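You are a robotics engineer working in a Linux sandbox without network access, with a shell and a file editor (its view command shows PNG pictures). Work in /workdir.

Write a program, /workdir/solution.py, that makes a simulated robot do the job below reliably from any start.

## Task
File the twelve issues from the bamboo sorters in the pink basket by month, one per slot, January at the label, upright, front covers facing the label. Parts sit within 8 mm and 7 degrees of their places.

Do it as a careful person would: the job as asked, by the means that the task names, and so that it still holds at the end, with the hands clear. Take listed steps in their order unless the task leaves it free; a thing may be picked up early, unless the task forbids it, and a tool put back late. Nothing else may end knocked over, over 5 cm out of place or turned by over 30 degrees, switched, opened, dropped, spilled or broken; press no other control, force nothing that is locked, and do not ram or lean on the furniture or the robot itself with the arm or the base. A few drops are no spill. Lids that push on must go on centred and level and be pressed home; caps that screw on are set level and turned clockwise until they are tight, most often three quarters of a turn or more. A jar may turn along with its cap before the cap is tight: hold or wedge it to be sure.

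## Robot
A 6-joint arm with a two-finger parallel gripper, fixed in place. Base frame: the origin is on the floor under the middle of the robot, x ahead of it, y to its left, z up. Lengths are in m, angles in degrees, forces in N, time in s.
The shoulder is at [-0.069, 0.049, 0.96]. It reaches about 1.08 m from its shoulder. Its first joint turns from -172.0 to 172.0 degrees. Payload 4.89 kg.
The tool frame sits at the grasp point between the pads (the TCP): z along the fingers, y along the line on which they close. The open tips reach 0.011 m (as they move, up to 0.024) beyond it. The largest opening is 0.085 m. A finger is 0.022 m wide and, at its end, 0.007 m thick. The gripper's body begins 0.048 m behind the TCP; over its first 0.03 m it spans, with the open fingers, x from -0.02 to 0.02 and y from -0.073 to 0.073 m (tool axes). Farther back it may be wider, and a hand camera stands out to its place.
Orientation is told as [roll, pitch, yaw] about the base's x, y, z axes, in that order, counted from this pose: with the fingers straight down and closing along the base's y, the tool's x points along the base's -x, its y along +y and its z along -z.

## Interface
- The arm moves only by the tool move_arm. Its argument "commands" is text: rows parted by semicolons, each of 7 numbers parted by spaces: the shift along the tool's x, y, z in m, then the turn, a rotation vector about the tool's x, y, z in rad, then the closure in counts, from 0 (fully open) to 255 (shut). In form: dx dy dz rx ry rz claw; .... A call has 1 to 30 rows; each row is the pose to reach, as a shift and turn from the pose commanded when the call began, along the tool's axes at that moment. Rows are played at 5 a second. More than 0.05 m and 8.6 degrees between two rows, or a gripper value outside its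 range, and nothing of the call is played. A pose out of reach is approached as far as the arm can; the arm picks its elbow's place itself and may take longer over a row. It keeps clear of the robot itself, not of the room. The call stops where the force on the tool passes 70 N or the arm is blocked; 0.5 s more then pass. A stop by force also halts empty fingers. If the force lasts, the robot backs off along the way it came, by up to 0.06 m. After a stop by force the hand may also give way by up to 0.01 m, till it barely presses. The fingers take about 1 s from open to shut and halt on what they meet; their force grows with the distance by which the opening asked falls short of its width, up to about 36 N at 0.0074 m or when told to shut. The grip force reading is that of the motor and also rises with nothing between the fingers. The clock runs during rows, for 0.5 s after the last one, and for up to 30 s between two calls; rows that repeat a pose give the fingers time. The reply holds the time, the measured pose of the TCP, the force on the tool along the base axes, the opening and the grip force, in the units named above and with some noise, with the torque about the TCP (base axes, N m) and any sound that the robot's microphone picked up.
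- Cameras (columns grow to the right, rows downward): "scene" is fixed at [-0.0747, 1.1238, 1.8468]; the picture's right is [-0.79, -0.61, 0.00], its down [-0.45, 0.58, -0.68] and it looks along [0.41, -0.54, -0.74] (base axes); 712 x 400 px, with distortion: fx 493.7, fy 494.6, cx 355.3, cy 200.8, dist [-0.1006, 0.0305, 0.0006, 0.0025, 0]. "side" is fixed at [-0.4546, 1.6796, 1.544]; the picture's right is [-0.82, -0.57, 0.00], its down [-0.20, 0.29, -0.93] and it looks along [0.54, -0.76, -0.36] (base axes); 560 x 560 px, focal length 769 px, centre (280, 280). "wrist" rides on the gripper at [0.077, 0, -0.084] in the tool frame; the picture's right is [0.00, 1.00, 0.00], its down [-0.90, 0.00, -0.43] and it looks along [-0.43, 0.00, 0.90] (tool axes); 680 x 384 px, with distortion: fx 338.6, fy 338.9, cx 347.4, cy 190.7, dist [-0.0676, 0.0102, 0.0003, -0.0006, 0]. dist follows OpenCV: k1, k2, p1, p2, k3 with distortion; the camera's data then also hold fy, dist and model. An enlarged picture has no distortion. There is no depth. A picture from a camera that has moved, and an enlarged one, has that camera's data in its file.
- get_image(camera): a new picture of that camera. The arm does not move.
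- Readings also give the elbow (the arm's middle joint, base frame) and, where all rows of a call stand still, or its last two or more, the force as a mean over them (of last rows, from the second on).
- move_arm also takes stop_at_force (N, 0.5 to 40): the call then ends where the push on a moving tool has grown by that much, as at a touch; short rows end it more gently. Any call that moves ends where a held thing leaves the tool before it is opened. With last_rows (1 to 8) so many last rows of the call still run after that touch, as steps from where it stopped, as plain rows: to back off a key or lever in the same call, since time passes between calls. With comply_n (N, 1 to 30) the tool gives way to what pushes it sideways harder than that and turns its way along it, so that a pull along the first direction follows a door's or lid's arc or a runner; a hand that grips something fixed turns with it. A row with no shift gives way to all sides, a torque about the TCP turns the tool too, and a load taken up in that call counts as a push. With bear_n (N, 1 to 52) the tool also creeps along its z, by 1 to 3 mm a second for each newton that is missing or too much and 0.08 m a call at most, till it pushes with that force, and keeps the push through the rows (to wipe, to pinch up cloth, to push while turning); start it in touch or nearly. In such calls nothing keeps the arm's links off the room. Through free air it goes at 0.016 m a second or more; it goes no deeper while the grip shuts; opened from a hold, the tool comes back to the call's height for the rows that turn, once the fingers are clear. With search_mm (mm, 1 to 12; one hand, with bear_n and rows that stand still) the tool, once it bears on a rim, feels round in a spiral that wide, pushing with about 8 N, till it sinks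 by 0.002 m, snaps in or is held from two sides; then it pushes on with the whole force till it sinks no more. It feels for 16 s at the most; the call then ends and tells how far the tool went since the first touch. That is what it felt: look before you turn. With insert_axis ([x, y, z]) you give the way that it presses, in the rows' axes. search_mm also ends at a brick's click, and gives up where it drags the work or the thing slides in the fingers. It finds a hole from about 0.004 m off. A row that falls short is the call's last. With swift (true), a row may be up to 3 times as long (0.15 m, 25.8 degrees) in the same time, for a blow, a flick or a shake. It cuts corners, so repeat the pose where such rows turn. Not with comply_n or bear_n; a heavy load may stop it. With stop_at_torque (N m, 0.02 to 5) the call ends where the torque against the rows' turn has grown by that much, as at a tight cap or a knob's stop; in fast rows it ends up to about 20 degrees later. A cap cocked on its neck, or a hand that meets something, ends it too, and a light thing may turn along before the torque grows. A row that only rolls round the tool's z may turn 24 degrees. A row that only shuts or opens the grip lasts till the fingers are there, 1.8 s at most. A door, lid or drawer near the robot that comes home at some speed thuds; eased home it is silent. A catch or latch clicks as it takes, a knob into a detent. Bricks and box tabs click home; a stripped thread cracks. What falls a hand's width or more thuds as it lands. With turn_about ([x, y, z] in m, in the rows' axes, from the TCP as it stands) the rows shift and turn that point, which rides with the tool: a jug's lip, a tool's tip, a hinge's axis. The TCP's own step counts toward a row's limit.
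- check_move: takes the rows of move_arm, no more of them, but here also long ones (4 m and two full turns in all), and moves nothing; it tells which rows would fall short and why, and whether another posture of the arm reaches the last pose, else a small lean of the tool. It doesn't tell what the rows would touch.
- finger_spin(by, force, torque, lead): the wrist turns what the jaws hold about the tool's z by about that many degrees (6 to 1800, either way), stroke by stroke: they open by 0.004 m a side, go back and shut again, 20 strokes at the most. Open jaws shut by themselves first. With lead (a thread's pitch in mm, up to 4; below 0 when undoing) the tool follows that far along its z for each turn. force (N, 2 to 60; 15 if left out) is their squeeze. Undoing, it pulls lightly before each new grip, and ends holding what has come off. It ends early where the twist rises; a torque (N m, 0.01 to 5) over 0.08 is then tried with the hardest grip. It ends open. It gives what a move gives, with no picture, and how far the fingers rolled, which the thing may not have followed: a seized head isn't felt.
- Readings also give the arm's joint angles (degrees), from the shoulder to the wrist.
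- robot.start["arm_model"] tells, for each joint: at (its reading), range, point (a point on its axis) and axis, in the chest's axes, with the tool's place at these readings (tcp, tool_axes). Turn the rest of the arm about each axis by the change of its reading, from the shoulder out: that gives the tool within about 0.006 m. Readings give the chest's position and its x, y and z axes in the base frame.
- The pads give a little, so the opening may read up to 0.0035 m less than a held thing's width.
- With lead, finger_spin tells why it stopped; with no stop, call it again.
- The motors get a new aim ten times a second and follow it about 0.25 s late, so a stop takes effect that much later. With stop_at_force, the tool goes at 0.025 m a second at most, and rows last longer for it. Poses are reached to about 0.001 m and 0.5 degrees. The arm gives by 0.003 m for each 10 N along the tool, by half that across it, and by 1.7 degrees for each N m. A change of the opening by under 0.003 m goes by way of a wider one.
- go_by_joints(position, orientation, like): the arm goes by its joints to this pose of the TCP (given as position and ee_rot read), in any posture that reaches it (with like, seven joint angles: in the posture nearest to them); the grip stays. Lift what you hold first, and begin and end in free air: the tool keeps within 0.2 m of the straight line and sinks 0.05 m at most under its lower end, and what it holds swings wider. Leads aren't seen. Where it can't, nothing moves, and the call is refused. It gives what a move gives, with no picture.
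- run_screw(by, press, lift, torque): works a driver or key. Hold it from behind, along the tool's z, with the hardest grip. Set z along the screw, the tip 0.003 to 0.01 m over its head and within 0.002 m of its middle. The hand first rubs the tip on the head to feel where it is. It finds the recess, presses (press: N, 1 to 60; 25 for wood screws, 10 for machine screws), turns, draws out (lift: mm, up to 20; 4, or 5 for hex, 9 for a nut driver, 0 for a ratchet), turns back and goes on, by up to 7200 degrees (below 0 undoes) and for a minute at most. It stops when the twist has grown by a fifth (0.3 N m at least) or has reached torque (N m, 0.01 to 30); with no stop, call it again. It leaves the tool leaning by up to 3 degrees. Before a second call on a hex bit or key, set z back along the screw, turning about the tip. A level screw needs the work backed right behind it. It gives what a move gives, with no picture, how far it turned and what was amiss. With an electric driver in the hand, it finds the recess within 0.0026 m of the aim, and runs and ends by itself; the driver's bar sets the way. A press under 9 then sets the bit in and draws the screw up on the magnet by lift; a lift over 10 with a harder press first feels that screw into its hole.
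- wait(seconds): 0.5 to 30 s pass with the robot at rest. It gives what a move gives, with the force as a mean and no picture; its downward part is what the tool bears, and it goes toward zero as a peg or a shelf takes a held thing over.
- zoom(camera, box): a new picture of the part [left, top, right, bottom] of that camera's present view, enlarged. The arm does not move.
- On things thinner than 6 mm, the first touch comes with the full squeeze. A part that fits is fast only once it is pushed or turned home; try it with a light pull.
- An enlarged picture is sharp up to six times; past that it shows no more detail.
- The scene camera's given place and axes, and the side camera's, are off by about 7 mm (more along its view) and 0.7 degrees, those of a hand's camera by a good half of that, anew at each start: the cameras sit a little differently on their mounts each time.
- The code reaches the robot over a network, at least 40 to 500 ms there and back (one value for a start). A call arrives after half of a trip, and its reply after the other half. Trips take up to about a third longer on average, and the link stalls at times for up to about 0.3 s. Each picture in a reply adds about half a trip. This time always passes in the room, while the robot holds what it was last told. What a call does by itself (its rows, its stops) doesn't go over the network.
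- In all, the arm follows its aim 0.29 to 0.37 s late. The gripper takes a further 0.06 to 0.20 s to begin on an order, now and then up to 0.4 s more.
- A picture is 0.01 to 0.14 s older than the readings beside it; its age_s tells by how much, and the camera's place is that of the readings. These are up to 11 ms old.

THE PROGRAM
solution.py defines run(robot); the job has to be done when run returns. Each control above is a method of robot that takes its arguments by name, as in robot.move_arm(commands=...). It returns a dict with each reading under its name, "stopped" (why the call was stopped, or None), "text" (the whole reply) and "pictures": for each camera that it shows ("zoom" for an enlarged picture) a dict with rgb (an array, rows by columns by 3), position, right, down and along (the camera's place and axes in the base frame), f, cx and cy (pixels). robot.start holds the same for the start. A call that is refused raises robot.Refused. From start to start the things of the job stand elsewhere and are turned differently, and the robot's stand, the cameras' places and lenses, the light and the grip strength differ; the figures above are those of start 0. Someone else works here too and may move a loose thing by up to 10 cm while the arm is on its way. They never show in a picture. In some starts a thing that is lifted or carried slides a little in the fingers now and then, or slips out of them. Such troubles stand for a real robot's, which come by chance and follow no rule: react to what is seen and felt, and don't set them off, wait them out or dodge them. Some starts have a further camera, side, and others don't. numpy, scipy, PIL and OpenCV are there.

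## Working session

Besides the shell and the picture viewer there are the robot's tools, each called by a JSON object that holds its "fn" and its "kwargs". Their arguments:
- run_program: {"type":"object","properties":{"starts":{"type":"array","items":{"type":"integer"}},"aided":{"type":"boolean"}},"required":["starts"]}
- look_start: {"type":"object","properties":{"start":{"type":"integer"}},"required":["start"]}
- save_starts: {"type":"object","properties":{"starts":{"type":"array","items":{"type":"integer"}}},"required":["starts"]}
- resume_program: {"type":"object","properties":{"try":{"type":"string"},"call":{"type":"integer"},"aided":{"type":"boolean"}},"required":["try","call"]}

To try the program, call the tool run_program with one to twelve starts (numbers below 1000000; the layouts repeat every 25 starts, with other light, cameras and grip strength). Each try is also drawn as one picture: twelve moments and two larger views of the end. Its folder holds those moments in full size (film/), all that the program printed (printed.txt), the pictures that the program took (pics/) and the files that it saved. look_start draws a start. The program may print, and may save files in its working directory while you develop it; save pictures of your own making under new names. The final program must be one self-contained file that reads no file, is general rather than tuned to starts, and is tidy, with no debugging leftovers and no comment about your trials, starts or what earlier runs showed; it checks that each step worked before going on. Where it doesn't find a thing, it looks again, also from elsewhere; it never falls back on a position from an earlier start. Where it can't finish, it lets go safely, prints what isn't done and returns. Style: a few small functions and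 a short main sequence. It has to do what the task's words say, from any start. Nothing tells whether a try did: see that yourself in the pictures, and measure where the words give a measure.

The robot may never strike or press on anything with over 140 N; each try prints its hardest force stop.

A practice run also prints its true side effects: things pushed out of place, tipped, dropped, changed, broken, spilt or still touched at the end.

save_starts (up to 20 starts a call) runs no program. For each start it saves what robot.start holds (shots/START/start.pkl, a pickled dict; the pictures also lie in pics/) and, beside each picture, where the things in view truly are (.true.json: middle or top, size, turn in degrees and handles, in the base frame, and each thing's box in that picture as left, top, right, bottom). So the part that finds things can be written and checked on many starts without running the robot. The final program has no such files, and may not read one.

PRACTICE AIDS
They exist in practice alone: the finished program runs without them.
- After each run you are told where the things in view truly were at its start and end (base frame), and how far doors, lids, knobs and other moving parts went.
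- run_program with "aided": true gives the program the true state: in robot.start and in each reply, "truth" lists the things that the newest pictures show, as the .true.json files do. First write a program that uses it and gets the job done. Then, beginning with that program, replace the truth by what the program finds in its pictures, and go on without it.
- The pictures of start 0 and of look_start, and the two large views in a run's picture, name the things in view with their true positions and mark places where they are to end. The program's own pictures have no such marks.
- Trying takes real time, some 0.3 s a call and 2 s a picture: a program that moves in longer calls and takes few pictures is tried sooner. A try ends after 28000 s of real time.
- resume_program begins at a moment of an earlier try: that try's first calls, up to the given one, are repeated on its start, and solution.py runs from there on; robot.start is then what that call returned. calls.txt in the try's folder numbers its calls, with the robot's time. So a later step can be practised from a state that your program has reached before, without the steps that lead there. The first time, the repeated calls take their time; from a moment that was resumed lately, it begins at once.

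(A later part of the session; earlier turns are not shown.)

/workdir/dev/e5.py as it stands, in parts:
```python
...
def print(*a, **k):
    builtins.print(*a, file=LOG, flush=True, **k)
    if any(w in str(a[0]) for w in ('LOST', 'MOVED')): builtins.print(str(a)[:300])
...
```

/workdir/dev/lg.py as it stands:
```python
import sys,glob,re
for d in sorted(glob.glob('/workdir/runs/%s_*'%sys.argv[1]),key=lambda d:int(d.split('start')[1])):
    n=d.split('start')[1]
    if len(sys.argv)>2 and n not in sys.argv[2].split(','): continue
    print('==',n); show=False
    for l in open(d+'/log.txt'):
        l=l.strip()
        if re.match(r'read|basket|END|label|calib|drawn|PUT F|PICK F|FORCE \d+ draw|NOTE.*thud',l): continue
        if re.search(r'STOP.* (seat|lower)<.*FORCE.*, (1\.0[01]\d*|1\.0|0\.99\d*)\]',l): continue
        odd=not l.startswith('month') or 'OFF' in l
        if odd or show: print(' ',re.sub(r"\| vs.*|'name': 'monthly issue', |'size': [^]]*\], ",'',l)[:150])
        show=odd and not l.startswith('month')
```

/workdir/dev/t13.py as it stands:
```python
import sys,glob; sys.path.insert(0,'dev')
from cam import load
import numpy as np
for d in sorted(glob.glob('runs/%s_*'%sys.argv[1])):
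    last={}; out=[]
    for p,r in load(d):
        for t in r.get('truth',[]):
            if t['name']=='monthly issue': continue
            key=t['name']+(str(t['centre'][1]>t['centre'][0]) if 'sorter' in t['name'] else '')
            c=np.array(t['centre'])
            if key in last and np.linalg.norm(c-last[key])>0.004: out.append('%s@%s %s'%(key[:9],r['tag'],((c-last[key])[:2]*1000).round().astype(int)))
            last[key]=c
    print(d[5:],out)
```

```bash
cd /workdir && cat > dev/chk.py <<'EOF'
import sys,glob,ast,numpy as np
M=[7,2,11,4,9,5,10,1,6,12,3,8]
def check(b,iss):
    a=np.radians(b[2]); al=np.array([np.cos(a),np.sin(a)]); aw=np.array([-np.sin(a),np.cos(a)])
    E=np.array([[(np.array(t[:2])-b[:2])@aw-(m-6.5)*.021,(np.array(t[:2])-b[:2])@al,t[2]-.8665,(t[3]-b[2])/1000] for m,t in zip(M,iss)])*1000
    d=np.linalg.norm(E[:,:3],axis=1)
    return 'n%d max %.1f (month %d) u %.1f..%.1f v %.1f..%.1f yaw %.0f'%(len(iss),d.max(),M[d.argmax()],E[:,0].min(),E[:,0].max(),E[:,1].min(),E[:,1].max(),abs(E[:,3]).max())
if __name__=='__main__':
  for d in sorted(glob.glob('/workdir/runs/%s_*'%sys.argv[1])):
    l=[l for l in open(d+'/log.txt') if l.startswith('END')]
    if not l: print(d[-9:],'no END'); continue
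    T=ast.literal_eval(l[0][4:]); b=[t for t in T if t['name']=='slotted basket'][0]
    print(d[-9:],check(np.array([*b['centre'][:2],b['yaw']]),[(*t['centre'],t['yaw']) for t in T if t['name']=='monthly issue']))
EOF
python3 dev/chk.py 015; python3 dev/lg.py 015 | cut -c1-120; python3 dev/t13.py 015 | grep -v '\[\]'
```

```text
_start100 n12 max 4.0 (month 9) u -0.7..3.5 v -3.0..1.1 yaw 0
_start101 n12 max 5.3 (month 4) u 2.4..4.2 v -3.3..1.4 yaw 0
_start102 n12 max 4.6 (month 9) u -0.4..3.7 v -3.1..1.2 yaw 0
_start103 n12 max 5.0 (month 12) u -0.5..4.1 v -0.9..2.9 yaw 0
_start104 n12 max 4.6 (month 6) u -2.4..4.1 v -3.1..1.5 yaw 1
_start105 n12 max 4.9 (month 6) u -0.3..3.9 v -3.5..1.7 yaw 0
_start106 n12 max 4.8 (month 11) u -2.4..3.9 v -3.7..0.2 yaw 0
_start107 n12 max 4.9 (month 12) u -0.6..4.6 v -1.3..2.8 yaw 0
_start108 n12 max 4.5 (month 11) u -0.8..3.7 v -4.5..1.3 yaw 0
_start109 n12 max 3.9 (month 4) u 1.3..3.4 v -2.5..2.3 yaw 0
_start110 n12 max 4.5 (month 2) u -0.5..3.7 v -3.0..1.9 yaw 0
_start111 n12 max 5.0 (month 4) u -0.7..3.8 v -3.3..1.3 yaw 0
== 100
  STOP 99 258.2 bring_over<put_in_slot row 2: SLIP [0.5237, 0.5098, 1.294] [0.7, -0.7, 0.6] 0.0
  month 10 t274 f 0.81 IN u -96.6 v -0.7 yaw 0.1 OFF 
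  STOP 117 298.3 skim<put_in_slot row 4: SLIP [0.5719, 0.5647, 1.0886] [0.6, -0.4, -1.2] 0.0
  month 10 t313 f 0.73 IN u -58.6 v 12.9 yaw 0.0 OFF 
  STOP 218 545.3 bring_over<put_in_slot row 11: SLIP [0.5285, 0.5158, 1.1229] [-0.5, -0.1, -0.2] 0.0
  month 7 t561 f 0.79 IN u -42.1 v 1.0 yaw -0.3 OFF 
== 101
== 102
== 103
  month 2 t804 f 0.88 IN u 7.0 v 6.1 yaw -0.5 OFF 
  sidestep -0.0025 nudge 0.000
  month 2 t834 f 0.86 IN u -0.8 v -5.1 yaw -0.1 OFF 
  month 2 t863 f 0.83 IN u 8.2 v 6.1 yaw -0.4 OFF 
  sidestep -0.0035 nudge 0.000
  month 2 t893 f 0.86 IN u 5.3 v -5.8 yaw -0.0 OFF 
  sidestep -0.0005 nudge 0.000
  month 2 t923 f 0.85 IN u -0.1 v 2.1 yaw -0.5 ok 
== 104
  FORCE 132 set_claw<draw_basket [0.5114, 0.3743, 0.8193] [5.3, 4.8, 0.6] [0.25, -0.32, -0.11]
  month 9 t345 f 0.79 
  STOP 147 361.5 lift<bring_over row 8: SLIP [0.4474, 0.705, 1.1097] [-0.1, -0.1, 0.1] 0.0
  month 9 t374 f 0.72 
  FORCE 171 lower<seat [0.6775, 0.5395, 1.0079] [3.1, 2.9, -7.1] [0.21, -0.21, -0.24]
  month 9 t437 f 0.82 IN u -20.8 v -1.1 yaw 0.7 OFF 
  STOP 305 743.6 skim<put_in_slot row 6: FORCE [0.6585, 0.5195, 1.0885] [-1.2, -1.6, -1.6] 0.0052
  month 5 t769 f 0.81 IN u 0.5 v 0.9 yaw -0.7 ok 
  month 1 t1037 f 0.87 IN u 0.3 v -13.6 yaw 0.0 OFF 
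  sidestep -0.0015 nudge 0.000
  month 1 t1066 f 0.84 IN u 8.2 v -0.1 yaw -0.7 ok 
== 105
== 106
== 107
== 108
  month 6 t627 f 0.82 IN u -0.0 v -5.1 yaw 0.5 OFF 
  month 2 t930 f 0.81 IN u 5.1 v 4.9 yaw 0.0 OFF 
  month 2 t958 f 0.83 IN u -0.5 v -5.0 yaw -0.0 OFF 
== 109
  STOP 52 100.2 lift<bring_over row 8: SLIP [0.8152, 0.3008, 1.1057] [-0.2, 0.0, -0.7] 0.0002
  month 12 t113 f 0.76 
  STOP 96 204.0 set_claw<picture row 1: SLIP [0.557, 0.454, 1.3256] [0.4, 0.2, 0.2] 0.0001
  month 11 t218 f 0.80 IN u -146.7 v 9.5 yaw 0.0 OFF 
  month 6 t577 f 0.78 IN u -41.5 v -4.3 yaw -0.4 OFF 
  STOP 294 638.3 lift<bring_over row 8: SLIP [0.4644, 0.7229, 1.1119] [0.2, 0.3, 0.1] 0.0
  month 5 t651 f 0.81 
  STOP 307 669.0 lift<bring_over row 14: SLIP [0.4544, 0.702, 1.2174] [0.4, 0.6, -2.0] 0.0003
  month 5 t682 f 0.76 
  STOP 320 699.8 lift<bring_over row 11: SLIP [0.4576, 0.7083, 1.1695] [1.1, -0.2, -1.6] 0.0
  month 5 t713 f 0.80 
== 110
== 111
  FORCE 120 seat<put_in_slot [0.5579, 0.6272, 1.0042] [-1.6, 1.7, 7.5] [-0.06, 0.04, -0.07]
  month 10 t299 f 0.76 IN u 6.3 v -3.1 yaw -0.6 ok 
  STOP 194 456.9 lift<bring_over row 8: SLIP [0.1988, 0.6933, 1.1043] [0.4, -0.4, 0.1] 0.0
  month 7 t470 f 0.83 
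015_start101 ['slotted b@30 [-18 -15]', 'slotted b@80 [16 14]']
015_start104 ['slotted b@30 [-45 -46]', 'slotted b@138 [43 41]']
015_start108 ['slotted b@29 [71 48]', 'slotted b@41 [-89 -97]', 'slotted b@236 [86 95]']
015_start110 ['slotted b@30 [-10 -12]', 'slotted b@80 [6 9]']
```

```bash
cd /workdir; ls; ls runs | tail -20; cat dev/main.py
```

```text
dev
log.txt
pics
runs
shots
solution.py
start0
view
012_start77
012_start79
012_start81
012_start83
012_start84
012_start85
013_start77
014_start0
015_start100
015_start101
015_start102
015_start103
015_start104
015_start105
015_start106
015_start107
015_start108
015_start109
015_start110
015_start111
"""File twelve monthly issues from their sorters in the slotted basket, January at the label.

The basket is found by its pink rim, an issue by the month printed under its top edge.
The slots are filled from the far end, so that each issue can be read again where it stands.
"""
import base64
import calendar
import zlib
from collections import namedtuple

import cv2
import numpy as np
from scipy.ndimage import gaussian_filter, gaussian_filter1d, uniform_filter1d
from scipy.optimize import least_squares
from scipy.signal import find_peaks
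from scipy.spatial.transform import Rotation

# The robot
UP = np.array([0.0, 0.0, 1.0])
FINGERS_DOWN = np.diag([-1.0, 1.0, -1.0])
ARM_BASE, ARM_LENGTH = np.array([0.06, 0.0, 0.96]), 0.81
UPRIGHT_REACH_LOW, UPRIGHT_REACH_HIGH = 0.865, 0.70
CAMERA, CAMERA_SLANT = np.array([0.077, 0.0, -0.084]), 25.5
MOUNT_SPREAD = np.array([0.006, 0.006, 0.012, 0.012, 0.012, 0.012])
OPEN, WIDE, AJAR, LOOSE, SHUT = 0, 150, 213, 225, 255
COUNTS_PER_M, FINGER_ROOM = 3000, 0.0225

# The things
RIM_Z, RIM_HALF, RIM_CORNER, RIM_WIDTH = 0.818, np.array([0.1355, 0.1565]), 0.03, 0.012
SLOT_PITCH, TEETH_Z, BASKET_FLOOR_Z, SORTER_FLOOR_Z = 0.021, 0.804, 0.729, 0.732
HEIGHT, THICKNESS = 0.275, 0.005
GRIP_HEIGHT = HEIGHT - 0.004
CLEAR_Z, HOVER_Z, SKIM_Z = 1.055, 0.84, 0.818

# The top bands of the twelve front and twelve back covers, one bit for each 0.5 x 1 mm
COVER_BANDS = (
@BLOB@
)
LEGIBLE = 0.6

Issue = namedtuple('Issue', 'score month front top yaw roll')


class Trouble(Exception):
    """The job cannot go on."""


# ---------------------------------------------------------------- geometry

def heading(yaw):
    return np.array([np.cos(np.radians(yaw)), np.sin(np.radians(yaw)), 0.0])


def turn(axis, degrees):
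    return Rotation.from_rotvec(np.radians(degrees) * np.asarray(axis)).as_matrix()


def unit(vectors):
    return vectors / np.linalg.norm(vectors, axis=-1, keepdims=True)


def at(point, z):
    return np.array([point[0], point[1], z])


def radius(point):
    return np.linalg.norm((point - ARM_BASE)[:2])


def stretch(place, axes):
    """Distance from shoulder to wrist that this pose of the tool needs."""
    wrist = place - 0.242 * axes[:, 2] - ARM_BASE
    side = heading(90 + np.degrees(np.arctan2(wrist[1], wrist[0]) - np.arcsin(0.134 / max(np.hypot(*wrist[:2]), 0.134))))
    return np.linalg.norm(wrist - 0.134 * side - 0.1 * unit(np.cross(axes[:, 2], side)))


def within_reach(pivot, offset, axes):
    """The pose at pivot + offset, leant towards the robot about the pivot as far as reach demands."""
    hinge = unit(np.cross(pivot - ARM_BASE, UP))
    for degrees in np.arange(0, 40, 0.2):
        lean = turn(hinge, degrees)
        if stretch(pivot + lean @ offset, lean @ axes) < ARM_LENGTH:
            break
    return pivot + lean @ offset, lean @ axes


def upright(point, yaw, height=0.0, tip=0.0, roll=0.0):
    """The pose at a height over the point, fingers down, tipped across the grip and rolled along it."""
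    axes = Rotation.from_euler('yxz', [roll, -tip, yaw], degrees=True).as_matrix()
    return within_reach(point, axes @ UP * height, axes @ FINGERS_DOWN)


class Basket:
    """The middle of the rim, with the directions along a slot and away from the robot."""

    def __init__(self, x, y, yaw):
        self.middle, self.yaw = np.array([x, y, RIM_Z]), yaw
        self.along, self.away = heading(yaw), heading(yaw + 90)

    def slot(self, number):
        """The middle of a slot's floor, counted from the robot's end."""
        return at(self.middle + (number - 6.5) * SLOT_PITCH * self.away, BASKET_FLOOR_Z)

    def nearest_slot(self, point):
        return round((point - self.middle) @ self.away / SLOT_PITCH + 6.5)

    def holds(self, point):
        return np.all(np.abs(np.array([self.along, self.away]) @ (point - self.middle)) < RIM_HALF)


# ---------------------------------------------------------------- arm and camera

class View:
    """A picture, with the shift and turn by which its camera sits off its given place."""

    def __init__(self, picture, mount=np.zeros(6)):
        self.picture, self.mount, self.eye = picture, mount, np.array(picture['position'])
        red, green, blue = np.moveaxis(picture['rgb'].astype(np.float32), 2, 0)
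        self.grey = np.sqrt(green + blue)
        self.chroma = red + blue - 2 * green
        share = cv2.blur(self.chroma, (3, 3)) / cv2.blur(red + green + blue + 20, (3, 3))
        self.pink = np.clip((share - 0.04) / 0.06, 0, 1)

    def project(self, points):
        picture = self.picture
        axes = Rotation.from_rotvec(self.mount[3:]).as_matrix() @ [picture[key] for key in ('right', 'down', 'along')]
        local = (points - self.eye) @ axes.T + self.mount[:3]
        x, y = (np.clip(local[..., k] / np.maximum(local[..., 2], 1e-3), -1.6, 1.6) for k in (0, 1))
        k1, k2, p1, p2, k3 = picture.get('dist', np.zeros(5))
        r = x * x + y * y
        gain = 1 + r * (k1 + r * (k2 + r * k3))
        column = picture['f'] * (x * gain + 2 * p1 * x * y + p2 * (r + 2 * x * x))
        row = picture.get('fy', picture['f']) * (y * gain + 2 * p2 * x * y + p1 * (r + 2 * y * y))
        return np.stack([column + picture['cx'], row + picture['cy']], -1)

    def sample(self, image, points):
        pixels = self.project(points).astype(np.float32).reshape(-1, points.shape[-2], 2)
        return cv2.remap(image, pixels, None, cv2.INTER_LINEAR, borderMode=cv2.BORDER_REPLICATE).reshape(points.shape[:-1])


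class Arm:
    """Moves in the base frame. Each move tells whether it ran to its end."""

    def __init__(self, robot):
        self.robot, self.claw, self.mount = robot, OPEN, np.zeros(6)
        self.reply = robot.start
        self.place, self.axes = self.measured()

    def measured(self):
        return np.array(self.reply['position']), Rotation.from_euler('xyz', self.reply['ee_rot'], degrees=True).as_matrix() @ FINGERS_DOWN

    def reckon(self, place, axes):
        """Rows count from the commanded pose. The readings scatter about it, so they only correct it slowly."""
        read_place, read_axes = self.measured()
        twist = Rotation.from_matrix(axes.T @ read_axes).as_rotvec(degrees=True)
        self.place, self.axes = place + 0.25 * np.clip(read_place - place, -0.002, 0.002), axes @ turn(np.clip(twist, -0.4, 0.4), 0.25)

    def yaw(self):
        _, _, z, w = Rotation.from_matrix(self.axes @ FINGERS_DOWN).as_quat()
        return np.degrees(2 * np.arctan(z / w))

    def foot(self, height=GRIP_HEIGHT):
        return self.place + height * self.axes[:, 2]

    def grips(self, thickness):
        return self.claw == SHUT and abs(self.reply['finger_gap'] - thickness) < 0.003

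    def row(self, place, axes):
        step = [*self.axes.T @ (place - self.place), *Rotation.from_matrix(self.axes.T @ axes).as_rotvec()]
        return ' '.join('%.5f' % value for value in step) + ' %d' % self.claw

    def play(self, poses, **options):
        rows = []
        for (start, start_axes), (end, end_axes) in zip([(self.place, self.axes)] + poses, poses):
            spin = Rotation.from_matrix(start_axes.T @ end_axes).as_rotvec(degrees=True)
            count = int(max(np.linalg.norm(end - start) / 0.04, np.linalg.norm(spin) / 8)) + 1
            rows += [(start + k / count * (end - start), start_axes @ turn(spin, k / count)) for k in range(1, count + 1)]
        for first in range(0, len(rows), 30):
            part = rows[first:first + 30]
            self.reply = self.robot.move_arm(commands='; '.join(self.row(*pose) for pose in part), **options)
            if self.reply['stopped'] or 'out of reach' in self.reply['text']:
                self.place, self.axes = self.measured()
                return False
            self.reckon(*part[-1])
        return True

    def glide(self, point, yaw, height=0.0, tip=0.0, roll=0.0, step=0.02, claw=None, **options):
        """Take the point at that height under the fingers along a straight line."""
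        self.claw = claw or self.claw
        start, start_yaw = self.foot(height), self.yaw()
        count = int(max(np.linalg.norm(point - start) / step, abs(yaw - start_yaw) / 7.5)) + 1
        return self.play([upright(start + share * (point - start), start_yaw + share * (yaw - start_yaw), height, tip, roll)
                          for share in np.arange(1, count + 1) / count], **options)

    def set_claw(self, claw):
        self.claw = claw
        return self.play([(self.place, self.axes)])

    def let_go(self):
        """Open just enough and come straight up, clear of all issues."""
        if self.claw == SHUT:
            self.set_claw(SHUT - COUNTS_PER_M * (self.reply['finger_gap'] + 0.0055))
        if self.place[2] < CLEAR_Z - 0.005:
            self.glide(at(self.place, CLEAR_Z), self.yaw())

    def travel(self, pose, claw):
        self.let_go()
        self.claw = claw
        return self.play([pose])

    def picture(self, camera='wrist'):
        self.set_claw(self.claw)
        return View(self.robot.get_image(camera=camera)['pictures'][camera], self.mount * (camera == 'wrist'))

    def look(self, aim, bearing, back, up):
        """A picture of the aim along that bearing, from so far back and up."""
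        axes = turn(UP, bearing) @ FINGERS_DOWN @ turn([0, 1, 0], CAMERA_SLANT - np.degrees(np.arctan2(back, up)))
        self.travel(within_reach(aim, up * UP - back * heading(bearing) - axes @ CAMERA, axes), OPEN)
        return self.picture()


# ---------------------------------------------------------------- finding the basket

def rim_outline(basket):
    """Points on the rim's outer edge and their outward directions."""
    flat = RIM_HALF - RIM_CORNER
    marks = []
    for quarter, corner in enumerate(flat * [(1, 1), (-1, 1), (-1, -1), (1, -1)]):
        onward, outward = heading(90 * quarter + 180)[:2], heading(90 * quarter + 90)[:2]
        marks += [(corner, heading(90 * quarter + angle)[:2]) for angle in range(0, 90, 15)]
        marks += [(corner + step * onward, outward) for step in np.arange(0, 2 * abs(flat @ onward), 0.007)]
    inner, outward = np.swapaxes(marks, 0, 1) @ [basket.along, basket.away]
    return basket.middle + inner + RIM_CORNER * outward, outward


def rim_marks(view, basket, reach):
    """Which outline points have an edge of pink within reach, its pixels and its normals."""
    points, outward = rim_outline(basket)
    onward = np.cross(UP, outward)
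    offsets = np.arange(-reach - 0.004, reach + 0.004, 0.0005)
    grid = points[:, None] + offsets[:, None] * outward[:, None] + np.reshape([-0.002, 0, 0.002], (3, 1, 1, 1)) * onward[:, None]
    chroma, pink = view.sample(view.chroma, grid).mean(0), view.sample(view.pink, grid).mean(0)
    fall = -gaussian_filter1d(chroma, 2, order=1)[:, 8:-8] * (pink[:, :-16] - pink[:, 16:] > 0.5)
    pixels = view.project(points + offsets[8 + np.argmax(fall, 1), None] * outward)
    normals = unit(view.project(points + 0.001 * onward) - view.project(points)) @ [[0, 1], [-1, 0]]
    in_picture = np.all((pixels > 5) & (pixels < np.array(view.pink.shape[::-1]) - 6), 1)
    rays = points - view.eye
    wall_hidden = (rays * outward).sum(1) > 0.15 * rays[:, 2]
    good = in_picture & wall_hidden & (fall.max(1) > 0)
    return good, pixels[good], normals[good]


def fit_basket(views, guess, calibrate=False):
    """Fit the rim, and if asked the camera's mount. Returns how many marks agree, and the basket."""
    def errors(values):
        points = rim_outline(Basket(*values[:3]))[0]
        misses = [(values - start) / spread]
        for view, (good, pixels, normals) in zip(views, marks):
            view.mount = values[3:] if calibrate else view.mount
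            misses.append(((view.project(points[good]) - pixels) * normals).sum(1))
        return np.concatenate(misses)

    count = 9 if calibrate else 3
    values = start = np.r_[guess.middle[:2], guess.yaw, np.zeros(6)][:count]
    spread = np.r_[0.03, 0.03, 10, MOUNT_SPREAD][:count]
    for reach in (0.014, 0.006, 0.003):
        marks = [rim_marks(view, Basket(*values[:3]), reach) for view in views]
        values = least_squares(errors, values, loss='cauchy', f_scale=0.7, x_scale=spread).x
    return (np.abs(errors(values)[count:]) < 1).sum(), Basket(*values[:3])


def spot_basket(view, near, span, yaws):
    """Where a rim that is pink inside and not outside fits the picture best, to about a centimetre."""
    step, half = 0.004, 44
    cells = np.abs(np.stack(np.meshgrid(*[np.arange(-half, half + 1) * step] * 2), -1))
    beyond = np.linalg.norm(np.maximum(cells - RIM_HALF + RIM_CORNER, 0), axis=-1) - RIM_CORNER
    ring = (-np.sign(beyond) * (np.abs(beyond) < 0.012)).astype(np.float32)
    ticks = np.arange(-span - half * step, span + half * step, step)
    fits = []
    for yaw in yaws:
        grid = at(near, RIM_Z) + ticks[:, None] * heading(yaw) + ticks[:, None, None] * heading(yaw + 90)
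        _, score, _, (column, row) = cv2.minMaxLoc(cv2.matchTemplate(view.sample(view.pink, grid), ring, cv2.TM_CCORR))
        fits.append((score, *grid[row + half, column + half, :2], yaw))
    _, x, y, yaw = max(fits)
    square = np.degrees(np.arctan2(y, x)) - 90
    return Basket(x, y, square + (yaw - square + 90) % 180 - 90)


def spot_again(view, basket):
    return spot_basket(view, basket.middle, 0.13, basket.yaw + np.arange(-30, 31, 2))


def overviews(arm):
    yield arm.picture('scene')
    for bearing in (45, 0, 90):
        yield arm.look(at(ARM_BASE + 0.75 * heading(bearing), RIM_Z), bearing, 0.25, 0.55)
        yield arm.picture('scene')


def find_basket(arm):
    """Find the basket, and calibrate the wrist camera on its rim seen from three sides."""
    for overview in overviews(arm):
        guess = spot_basket(overview, ARM_BASE, 1.0, range(0, 180, 5))
        if not 0.45 < radius(guess.middle) < 0.95:
            continue
        guess = spot_again(arm.look(guess.middle, guess.yaw + 90, 0.15, 0.42), guess)
        views = [arm.look(guess.middle - 0.05 * guess.away + 0.05 * heading(bearing), bearing, 0.13, 0.34)
                 for bearing in guess.yaw + np.array([0, 90, 180])]
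        marks, basket = fit_basket(views, guess, calibrate=True)
        if marks > 180:
            arm.mount = views[0].mount
            return basket
    raise Trouble('the basket was not found')


def label_is_near(arm, basket):
    """Whether the label covers the pink of the end wall that faces the robot."""
    wall = basket.middle - 0.14 * basket.away - 0.047 * UP
    sides, rows = np.arange(-0.09, 0.09, 0.002), np.arange(-0.01, 0.01, 0.002)
    for swing in (0, -20, 20):
        view = arm.look(wall, basket.yaw + 90 + swing, 0.19, 0.29)
        pink = view.sample(view.pink, wall + sides[:, None] * basket.along + rows[:, None, None] * UP).mean(0)
        middle, flanks = pink[np.abs(sides) < 0.035].mean(), pink[np.abs(sides) > 0.065].mean()
        if flanks > 0.4 and abs(middle / flanks - 0.5) > 0.2:
            return middle < flanks / 2
    raise Trouble('the end with the label was not found')


# ---------------------------------------------------------------- reading the issues

def strokes(bands):
    return bands - gaussian_filter1d(bands, 5)


def cover_patterns():
    bits = np.unpackbits(np.frombuffer(zlib.decompress(base64.b85decode(COVER_BANDS)), np.uint8))
    bands = np.pad(bits.reshape(24, 205, 2, 16).mean(2).swapaxes(1, 2), ((0, 0), (1, 1), (0, 0)), 'edge')
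    patterns = strokes(gaussian_filter(bands, (0, 1.0, 0.7)))[:, :, 6:-6]
    return patterns / np.linalg.norm(patterns, axis=(1, 2), keepdims=True)


def edge_yaws(view, aim, yaw):
    """The directions in which the clearest straight edges run near the aim."""
    yaws = yaw + np.arange(-35, 35, 0.5)
    sides, depths = np.arange(-0.11, 0.11, 0.003)[:, None], np.arange(-0.07, 0.07, 0.001)[:, None, None]
    clarity = np.array([np.var(np.diff(view.sample(view.grey, aim + sides * heading(y) + depths * heading(y + 90)).mean(1)))
                        for y in yaws])
    peaks = find_peaks(clarity, distance=8)[0]
    return yaws[peaks[np.argsort(-clarity[peaks])[:3]]]


def match_covers(view, aim, yaw):
    """For each cover, its best match on the upright planes of that yaw whose top is level with the aim."""
    patterns = cover_patterns()
    _, height, width = patterns.shape
    along, across = heading(yaw), heading(yaw + 90)
    drop = view.eye[2] - aim[2]
    depths = np.arange(0.25 * drop, 1.2 * drop, 0.001) + (view.eye - aim) @ across
    sides, rows = np.arange(-256, 256) * 0.001, (np.arange(height) + 0.5) * 0.001
    grid = aim + depths[:, None, None, None] * across - rows[:, None, None] * UP + sides[:, None] * along
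    bands = strokes(view.sample(view.grey, grid))
    spectra = np.einsum('drf,prf->pdf', np.fft.rfft(bands), np.fft.rfft(patterns, len(sides)).conj(), optimize=True)
    contrast = uniform_filter1d((bands ** 2).mean(1), width)[:, width // 2:-(width // 2)] + 0.05 ** 2
    for index, scores in enumerate(np.fft.irfft(spectra)[..., :1 - width] / np.sqrt(contrast * height * width)):
        depth, side = np.unravel_index(np.argmax(scores), scores.shape)
        top = aim + (depths[depth] + THICKNESS / 2) * across + sides[side + width // 2] * along
        yield Issue(scores.max(), index % 12 + 1, index < 12, top, yaw, 0.0)


def read_issues(view, aim, yaw):
    """The issues that can be read in the picture, by month. Of rival readings the better one stands."""
    found = {}
    matches = [issue for edge in (yaw, *edge_yaws(view, aim, yaw)) for issue in match_covers(view, aim, edge)]
    for step in (1.2, 0.6):
        best = max(matches, key=lambda match: match.score)
        matches += [issue for edge in (best.yaw - step, best.yaw + step) for issue in match_covers(view, aim, edge)]
    for issue in sorted(matches, key=lambda match: -match.score):
        rivals = [other for other in found.values() if np.linalg.norm(issue.top - other.top) < 0.15
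                  and abs((issue.top - other.top) @ heading(other.yaw + 90)) < 0.007]
        if issue.score > LEGIBLE and issue.month not in found and not rivals:
            found[issue.month] = issue
    return found


class Desk:
    """What is known of the basket and the issues, kept up to date by looking."""

    def __init__(self, arm):
        self.arm, self.seen, self.drawn = arm, {}, 0.0
        self.basket = find_basket(arm)
        self.label_near = label_is_near(arm, self.basket)

    def slot_number(self, month):
        return month if self.label_near else 13 - month

    def slot(self, month):
        return self.basket.slot(self.slot_number(month))

    def is_filed(self, issue, shift=0.0045, lean=0.006):
        """Whether it faces the label from its slot, shifted along it and leaning to the robot no more than that."""
        offset = issue.top - self.slot(issue.month)
        return (issue.front == self.label_near and abs(issue.yaw - self.basket.yaw) < 5 and not issue.roll
                and abs(offset @ self.basket.along) < shift and -lean < offset @ self.basket.away < 0.014)

    def sidestep(self, issue):
        """How far the hand has to keep to one side of the issue for the fingers to clear its neighbours."""
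        offsets = [other.top - issue.top for other in self.seen.values() if other.month != issue.month]
        gaps = [offset @ heading(issue.yaw + 90) for offset in offsets if np.linalg.norm(offset) < 0.05]
        least = max([gap + FINGER_ROOM for gap in gaps if gap < 0] + [-0.02])
        most = min([gap - FINGER_ROOM for gap in gaps if gap > 0] + [0.02])
        return np.clip(np.clip(0, least, most) if least < most else (least + most) / 2, -0.008, 0.008)

    def is_clear(self, month, number):
        """Whether no other issue stands from that slot to the month's own."""
        first, last = sorted((number, self.slot_number(month)))
        return not any(first <= self.basket.nearest_slot(other.top) <= last for other in self.seen.values()
                       if other.month != month and self.basket.holds(other.top))

    def way_in(self, month):
        """The slot over which to come down: its own, or a free one before it that the upright hand reaches."""
        own = self.slot_number(month)
        near = max([1] + [number for number in range(1, own + 1) if radius(self.basket.slot(number)) < UPRIGHT_REACH_HIGH])
        return near if self.is_clear(month, near) else own

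    def track_basket(self, view):
        fits = [fit_basket([view], guess) for guess in (self.basket, spot_again(view, self.basket))]
        marks, basket = max(fits, key=lambda fit: fit[0])
        if marks < 28:
            return False
        shift = basket.middle - self.basket.middle
        self.seen.update({month: issue._replace(top=issue.top + shift) for month, issue in self.seen.items() if self.basket.holds(issue.top)})
        self.basket = basket
        return True

    def look_at_basket(self):
        if not any(self.track_basket(self.arm.look(self.basket.middle, self.basket.yaw + 90, back, 0.5)) for back in (0.18, 0.1)):
            raise Trouble('the basket went out of sight')

    def read(self, point, yaw, back, up):
        aim = at(point, HEIGHT + (BASKET_FLOOR_Z if self.basket.holds(point) else SORTER_FLOOR_Z))
        found = read_issues(self.arm.look(aim, yaw + 90, back, up), aim, yaw)
        self.seen.update(found)
        return found

    def read_closely(self, month):
        guess = self.seen.pop(month)
        for back in (0.125, 0.085):
            issue = self.read(guess.top, guess.yaw, back, 0.19).get(month)
            if issue and np.linalg.norm(issue.top - guess.top) < 0.03:
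                return issue
            guess = self.seen.pop(month, guess)
        return None

    def find(self, month):
        """Read the issue where it was last seen; failing that, search beside and in the basket."""
        places = [(side, depth) for depth in (-0.06, 0.04, -0.14) for side in (0, -0.3, 0.3)] + [(-0.45, -0.06), (0.45, -0.06)]
        for side, depth in places:
            issue = month in self.seen and self.read_closely(month)
            if issue:
                return issue
            self.read(self.basket.middle + side * self.basket.along + depth * self.basket.away, self.basket.yaw, 0.22, 0.32)
        return month in self.seen and self.read_closely(month)

    def misplaced(self):
        """The months that a last look along the basket shows out of place."""
        self.look_at_basket()
        return {month for number in (10, 6, 2) for month, issue in self.read(self.basket.slot(number), self.basket.yaw, 0.11, 0.22).items()
                if not self.is_filed(issue, shift=0.007, lean=0.011)}


# ---------------------------------------------------------------- handling

def draw_basket(arm, desk, distance):
    """Slide the basket so much nearer by its near rim, and see how far it came."""
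    desk.look_at_basket()
    basket = desk.basket
    rim = basket.middle - (RIM_HALF[1] - RIM_WIDTH / 2) * basket.away + 0.002 * UP
    gripped = (arm.travel(upright(at(rim, CLEAR_Z), basket.yaw), WIDE) and arm.glide(rim, basket.yaw, stop_at_force=6)
               and arm.set_claw(SHUT) and arm.grips(RIM_WIDTH))
    if gripped:
        arm.glide(rim - distance * basket.away, basket.yaw, step=0.008)
    desk.look_at_basket()
    desk.drawn += gripped * (basket.middle - desk.basket.middle) @ basket.away


def bring_in_reach(arm, desk, number):
    """Have the basket nearer if the slot lies beyond the reach of the upright hand, and back in its place if not."""
    for _ in range(4):
        excess = radius(desk.basket.slot(number) + desk.drawn * desk.basket.away) - UPRIGHT_REACH_LOW
        distance = max(0.0, excess + 0.012 - desk.drawn) if excess > 0 else -desk.drawn
        if abs(distance) > 0.008:
            draw_basket(arm, desk, distance)


def grasp(arm, desk, issue, nudge):
    """Grip the middle of the top edge, turned so that the cover will face the label.

    The thin fingertips go in first and take the issue aside, to make room for the thicker part behind them.
    """
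    yaw = issue.yaw + (0 if issue.front == desk.label_near else 180)
    aside = (desk.sidestep(issue) + nudge) * heading(issue.yaw + 90)
    entry, grip = issue.top + 0.35 * aside, issue.top + aside
    return (arm.travel(upright(entry + 0.042 * UP, yaw), AJAR)
            and arm.glide(entry + 0.020 * UP, yaw, stop_at_force=5)
            and arm.glide(grip + 0.020 * UP, yaw, claw=LOOSE, stop_at_force=5)
            and arm.glide(grip - HEIGHT * UP, yaw, GRIP_HEIGHT, stop_at_force=5)
            and arm.set_claw(SHUT) and arm.grips(THICKNESS))


def carry(arm, point, z, yaw, tip=0.0, **options):
    """Take the foot of the issue to that height over the point, if it is still in the hand."""
    return arm.grips(THICKNESS) and arm.glide(at(point, z), yaw, GRIP_HEIGHT, tip, **options)


def lift(arm, z):
    return carry(arm, arm.foot(), z, arm.yaw())


def lower(arm, floor, yaw, tip=0.0):
    """Feel the held issue down into a slot, trying a little to either side where it sticks."""
    for nudge in (0, 0.004, -0.004, 0.008, -0.008):
        aim = floor + nudge * heading(yaw + 90)
        if carry(arm, aim, min(arm.foot()[2], HOVER_Z), yaw, tip, stop_at_force=6):
            carry(arm, aim, floor[2], yaw, tip, stop_at_force=8)
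        if arm.foot()[2] < TEETH_Z - 0.03:
            return arm.grips(THICKNESS)
        if arm.foot()[2] > HOVER_Z + 0.01 or not lift(arm, HOVER_Z):
            break
        arm.place, arm.axes = arm.measured()
    return False


def bring_over(arm, desk, month):
    """Lift the issue over the others, and come down over a slot once the basket has been seen from there."""
    number = desk.way_in(month)
    if not (lift(arm, CLEAR_Z) and carry(arm, desk.basket.slot(number), CLEAR_Z, desk.basket.yaw)):
        return False
    desk.track_basket(arm.picture())
    return (carry(arm, desk.basket.slot(number), CLEAR_Z, desk.basket.yaw)
            and carry(arm, desk.basket.slot(number), HOVER_Z, desk.basket.yaw, stop_at_force=6))


def skim(arm, desk, month):
    """Move on to the issue's own slot close over the teeth, or higher if it brushes them."""
    for z in (SKIM_Z, HOVER_Z):
        if lift(arm, z):
            desk.track_basket(arm.picture())
            if carry(arm, desk.slot(month), z, desk.basket.yaw, stop_at_force=3):
                return True
    return False


def seat(arm, desk, month):
    """Go in tipped clear of the issue behind, straighten up, and set the issue down."""
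    slot, yaw = desk.slot(month), desk.basket.yaw
    if not lower(arm, slot, yaw, tip=-1.2):
        return False
    carry(arm, slot, arm.foot()[2], yaw, tip=0.7)
    carry(arm, slot, slot[2], yaw, tip=0.7, stop_at_force=8)
    return True


def put_in_slot(arm, desk, issue):
    """Take the held issue to its slot by the shortest way that is free."""
    month, basket = issue.month, desk.basket
    if desk.is_filed(issue, shift=0.03):
        return lift(arm, BASKET_FLOOR_Z + 0.005) and seat(arm, desk, month)
    near = basket.holds(issue.top) and issue.front == desk.label_near and desk.is_clear(month, basket.nearest_slot(issue.top))
    return (near or bring_over(arm, desk, month)) and skim(arm, desk, month) and seat(arm, desk, month)


def put_back(arm, issue):
    """Return the held issue to where it was taken from."""
    yaw = issue.yaw + 180 * round((arm.yaw() - issue.yaw) / 180)
    return lift(arm, CLEAR_Z) and carry(arm, issue.top, CLEAR_Z, yaw) and lower(arm, issue.top - HEIGHT * UP, yaw)


def file_issue(arm, desk, month):
    """Move the issue till it is seen to stand in its slot."""
    missed = refused = 0
    for _ in range(12):
        issue = desk.find(month)
        if not issue or desk.is_filed(issue) or refused == 2:
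            return issue and desk.is_filed(issue)
        if not grasp(arm, desk, issue, nudge=(0, -0.005, 0.005)[missed % 3]):
            missed += 1
        elif put_in_slot(arm, desk, issue) or not arm.grips(THICKNESS):
            missed, yaw = 0, desk.basket.yaw if desk.basket.holds(arm.foot()) else issue.yaw
            desk.seen[month] = issue._replace(top=arm.foot() + HEIGHT * UP, yaw=yaw)
        else:
            refused += 1
            put_back(arm, issue)
        arm.let_go()
        if desk.basket.holds(arm.place) and not desk.track_basket(arm.picture()):
            desk.look_at_basket()
    return False


def file_all(arm, desk, left):
    """File these months from the far end on, striking each off. One that fails would stand in the way of the rest."""
    for month in sorted(left, key=desk.slot_number, reverse=True):
        bring_in_reach(arm, desk, desk.slot_number(month))
        if not file_issue(arm, desk, month):
            return
        left.remove(month)


def run(robot):
    arm, left = Arm(robot), set(range(1, 13))
    try:
        desk = Desk(arm)
        for _ in range(3):
            file_all(arm, desk, left)
            bring_in_reach(arm, desk, 1)
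            if left:
                break
            left = desk.misplaced()
            if not left:
                break
    except (Trouble, robot.Refused) as reason:
        print('Stopped:', reason)
    arm.let_go()
    print('Not filed: ' + ', '.join(calendar.month_name[month] for month in sorted(left)) if left else 'All twelve are filed.')
```

```bash
cd /workdir; cat dev/shim.py; cat dev/build.py; cat dev/lg.py; ls runs/015_start103; python3 dev/lg.py 015 103 | cut -c1-220
```

```text
# ================= development shim: logs only, the job never uses the truth
import pickle as _pk, time as _tm, traceback as _tb
_LOG = open('log.txt', 'w'); _S = []; _T = {}
_MONTHS = [7, 2, 11, 4, 9, 5, 10, 1, 6, 12, 3, 8]
def _log(*a): print(*a, file=_LOG, flush=True)
_CAP = 1900
def _who(): return '<'.join([f.name for f in _tb.extract_stack()[::-1] if f.name not in ('_who', '_fault', '_mv2', 'move_arm', 'play', 'glide', 'g', 'carry', '<genexpr>', '<lambda>')][:2])
def _fault(s, k): return None
class _Robot:
    def __init__(s, r): s.r, s.start, s.Refused, s.n, s.t = r, r.start, r.Refused, 0, 0
    def move_arm(s, **k):
        if s.t > _CAP: raise KeyboardInterrupt
        fake = _fault(s, k)
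        o = s.r.move_arm(**k); s.n += 1; s.t = o['time']; s.last = o
        if fake:
            p = ' '.join(['0'] * 6); o = s.r.move_arm(commands=p + ' 255'); s.n += 1; o['stopped'] = 'FAKE ' + fake
        if o['stopped']: _log('   STOP', s.n, s.t, _who(), o['stopped'].replace('stopped in ', '').replace('the force on the tool changed by as much as was asked', 'FORCE').replace('the held thing left the tool', 'SLIP').split(';')[0], o['position'], o['contact_force'], o['finger_gap'])
        x = [l for l in o['text'].split('\n') if 'sound' in l or 'heard' in l or 'thud' in l or 'short' in l]
        if x: _log('   NOTE', s.n, x)
        if np.linalg.norm(o['contact_force']) > 7: _log('   FORCE', s.n, _who(), o['position'], o['contact_force'], o['wrist_torque'])
        return o
    def get_image(s, **k):
        o = s.r.get_image(**k); s.n += 1; o['tag'] = '%d' % s.n; _S.append(o); _T['t'] = o.get('truth', []); return o
def _wrap(owner, name, after):
    f = owner[name] if isinstance(owner, dict) else getattr(owner, name)
    def g(*a, **k):
        r = f(*a, **k); after(r, *a, **k); return r
    owner.__setitem__(name, g) if isinstance(owner, dict) else setattr(owner, name, g)
def _berr(b):
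    t = [t for t in _T['t'] if t['name'] == 'slotted basket']
    if not t: return b.middle.round(4), round(b.yaw, 1)
    e = (b.middle - t[0]['centre']) * 1000
    return 'err u %.1f v %.1f yaw %.1f' % (e @ b.away, e @ b.along, b.yaw - t[0]['yaw'])
def _fit(r, views, guess, calibrate=False):
    _S[-1].setdefault('fits', []).append((r[0], r[1].middle, r[1].yaw))
    if calibrate: _log('calibrated', r[0], _berr(r[1]), (views[0].mount * 1000).round(1))
def _track(r, desk, view):
    _S[-1]['mount'] = desk.arm.mount; _log('   basket', _S[-1]['tag'], [int(f[0]) for f in _S[-1]['fits']], _berr(desk.basket))
def _read(r, desk, point, yaw, back, up):
    _S[-1].update(mount=desk.arm.mount, read=(point, yaw, back, up), basket=(*desk.basket.middle[:2], desk.basket.yaw))
    _log('   read', _S[-1]['tag'], back, ' '.join('%d%s:%.2f' % (m, 'f' if i.front else 'b', i.score) for m, i in r.items()))
def _find(r, desk, month):
    if not r: return _log('MISSING', month, [t for t in _T['t'] if t['name'] == 'monthly issue' and (t['tilt'] > 3 or not 0.862 < t['centre'][2] < 0.874)])
    b = desk.basket; d = (r.top - desk.slot(month)) * 1000
    s = 'month %d t%.0f %s %.2f' % (month, desk.arm.robot.t, 'f' if r.front else 'b', r.score)
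    if b.holds(r.top): s += ' IN u %.1f v %.1f yaw %.1f %s' % (d @ b.away, d @ b.along, r.yaw - b.yaw, 'ok' if desk.is_filed(r) else 'OFF')
    ts = [t for t in _T['t'] if t['name'] == 'monthly issue']
    if ts:
        t = min(ts, key=lambda t: np.linalg.norm((r.top - t['centre'])[:2])); e = (r.top - t['centre']) * 1000
        s += ' | vs centre u %.1f v %.1f yaw %.1f z %.3f' % (e @ heading(r.yaw + 90), e @ heading(r.yaw), (r.yaw - t['yaw'] + 90) % 180 - 90, t['centre'][2])
    _log(s)
def _pick(r, arm, desk, issue, nudge):
    if abs(desk.sidestep(issue)) > 1e-4: _log('   sidestep %.4f nudge %.3f' % (desk.sidestep(issue), nudge))
    if not r: _log('   PICK FAILED', arm.robot.n, arm.place.round(3), arm.reply['finger_gap'])
def _put(r, arm, desk, issue):
    if not r: _log('   PUT FAILED', arm.robot.n, arm.foot().round(3), arm.reply['finger_gap'])
_wrap(globals(), 'fit_basket', _fit); _wrap(Desk, 'track_basket', _track); _wrap(Desk, 'read', _read); _wrap(Desk, 'find', _find)
_wrap(globals(), 'grasp', _pick); _wrap(globals(), 'put_in_slot', _put)
_wrap(globals(), 'label_is_near', lambda r, *a: _log('label near', r))
_wrap(globals(), 'draw_basket', lambda r, arm, desk, w: _log('   drawn %.4f wanted %.4f' % (desk.drawn, w)))
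_run = run
def run(robot):
    try:
        try: _run(_Robot(robot))
        except KeyboardInterrupt: _log('TIME CAP')
        T = robot.get_image(camera='scene').get('truth')
        _log('END', T)
    finally:
        for o in _S:
            for p in o['pictures'].values(): p['rgb'] = cv2.imencode('.jpg', p['rgb'], [1, 96])[1]
        _pk.dump(_S, open('shots.pkl', 'wb'))
import sys
s=open('/workdir/dev/main.py').read(); b=open('/workdir/dev/blob.txt').read()
s=s.replace('@BLOB@','\n'.join("    '%s'"%b[k:k+110] for k in range(0,len(b),110)))
open('/workdir/dev/sol.py','w').write(s)
for f in sys.argv[1:]: s+=open('/workdir/dev/%s.py'%f).read()
open('/workdir/solution.py','w').write(s)
import sys,glob,re
for d in sorted(glob.glob('/workdir/runs/%s_*'%sys.argv[1]),key=lambda d:int(d.split('start')[1])):
    n=d.split('start')[1]
    if len(sys.argv)>2 and n not in sys.argv[2].split(','): continue
    print('==',n); show=False
    for l in open(d+'/log.txt'):
        l=l.strip()
        if re.match(r'read|basket|END|label|calib|drawn|PUT F|PICK F|FORCE \d+ draw|NOTE.*thud',l): continue
        if re.search(r'STOP.* (seat|lower)<.*FORCE.*, (1\.0[01]\d*|1\.0|0\.99\d*)\]',l): continue
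        odd=not l.startswith('month') or 'OFF' in l
        if odd or show: print(' ',re.sub(r"\| vs.*|'name': 'monthly issue', |'size': [^]]*\], ",'',l)[:150])
        show=odd and not l.startswith('month')
calls.txt
film
film.png
log.txt
pics
printed.txt
shots.pkl
solution.py
== 103
  month 2 t804 f 0.88 IN u 7.0 v 6.1 yaw -0.5 OFF 
  sidestep -0.0025 nudge 0.000
  month 2 t834 f 0.86 IN u -0.8 v -5.1 yaw -0.1 OFF 
  month 2 t863 f 0.83 IN u 8.2 v 6.1 yaw -0.4 OFF 
  sidestep -0.0035 nudge 0.000
  month 2 t893 f 0.86 IN u 5.3 v -5.8 yaw -0.0 OFF 
  sidestep -0.0005 nudge 0.000
  month 2 t923 f 0.85 IN u -0.1 v 2.1 yaw -0.5 ok 
```

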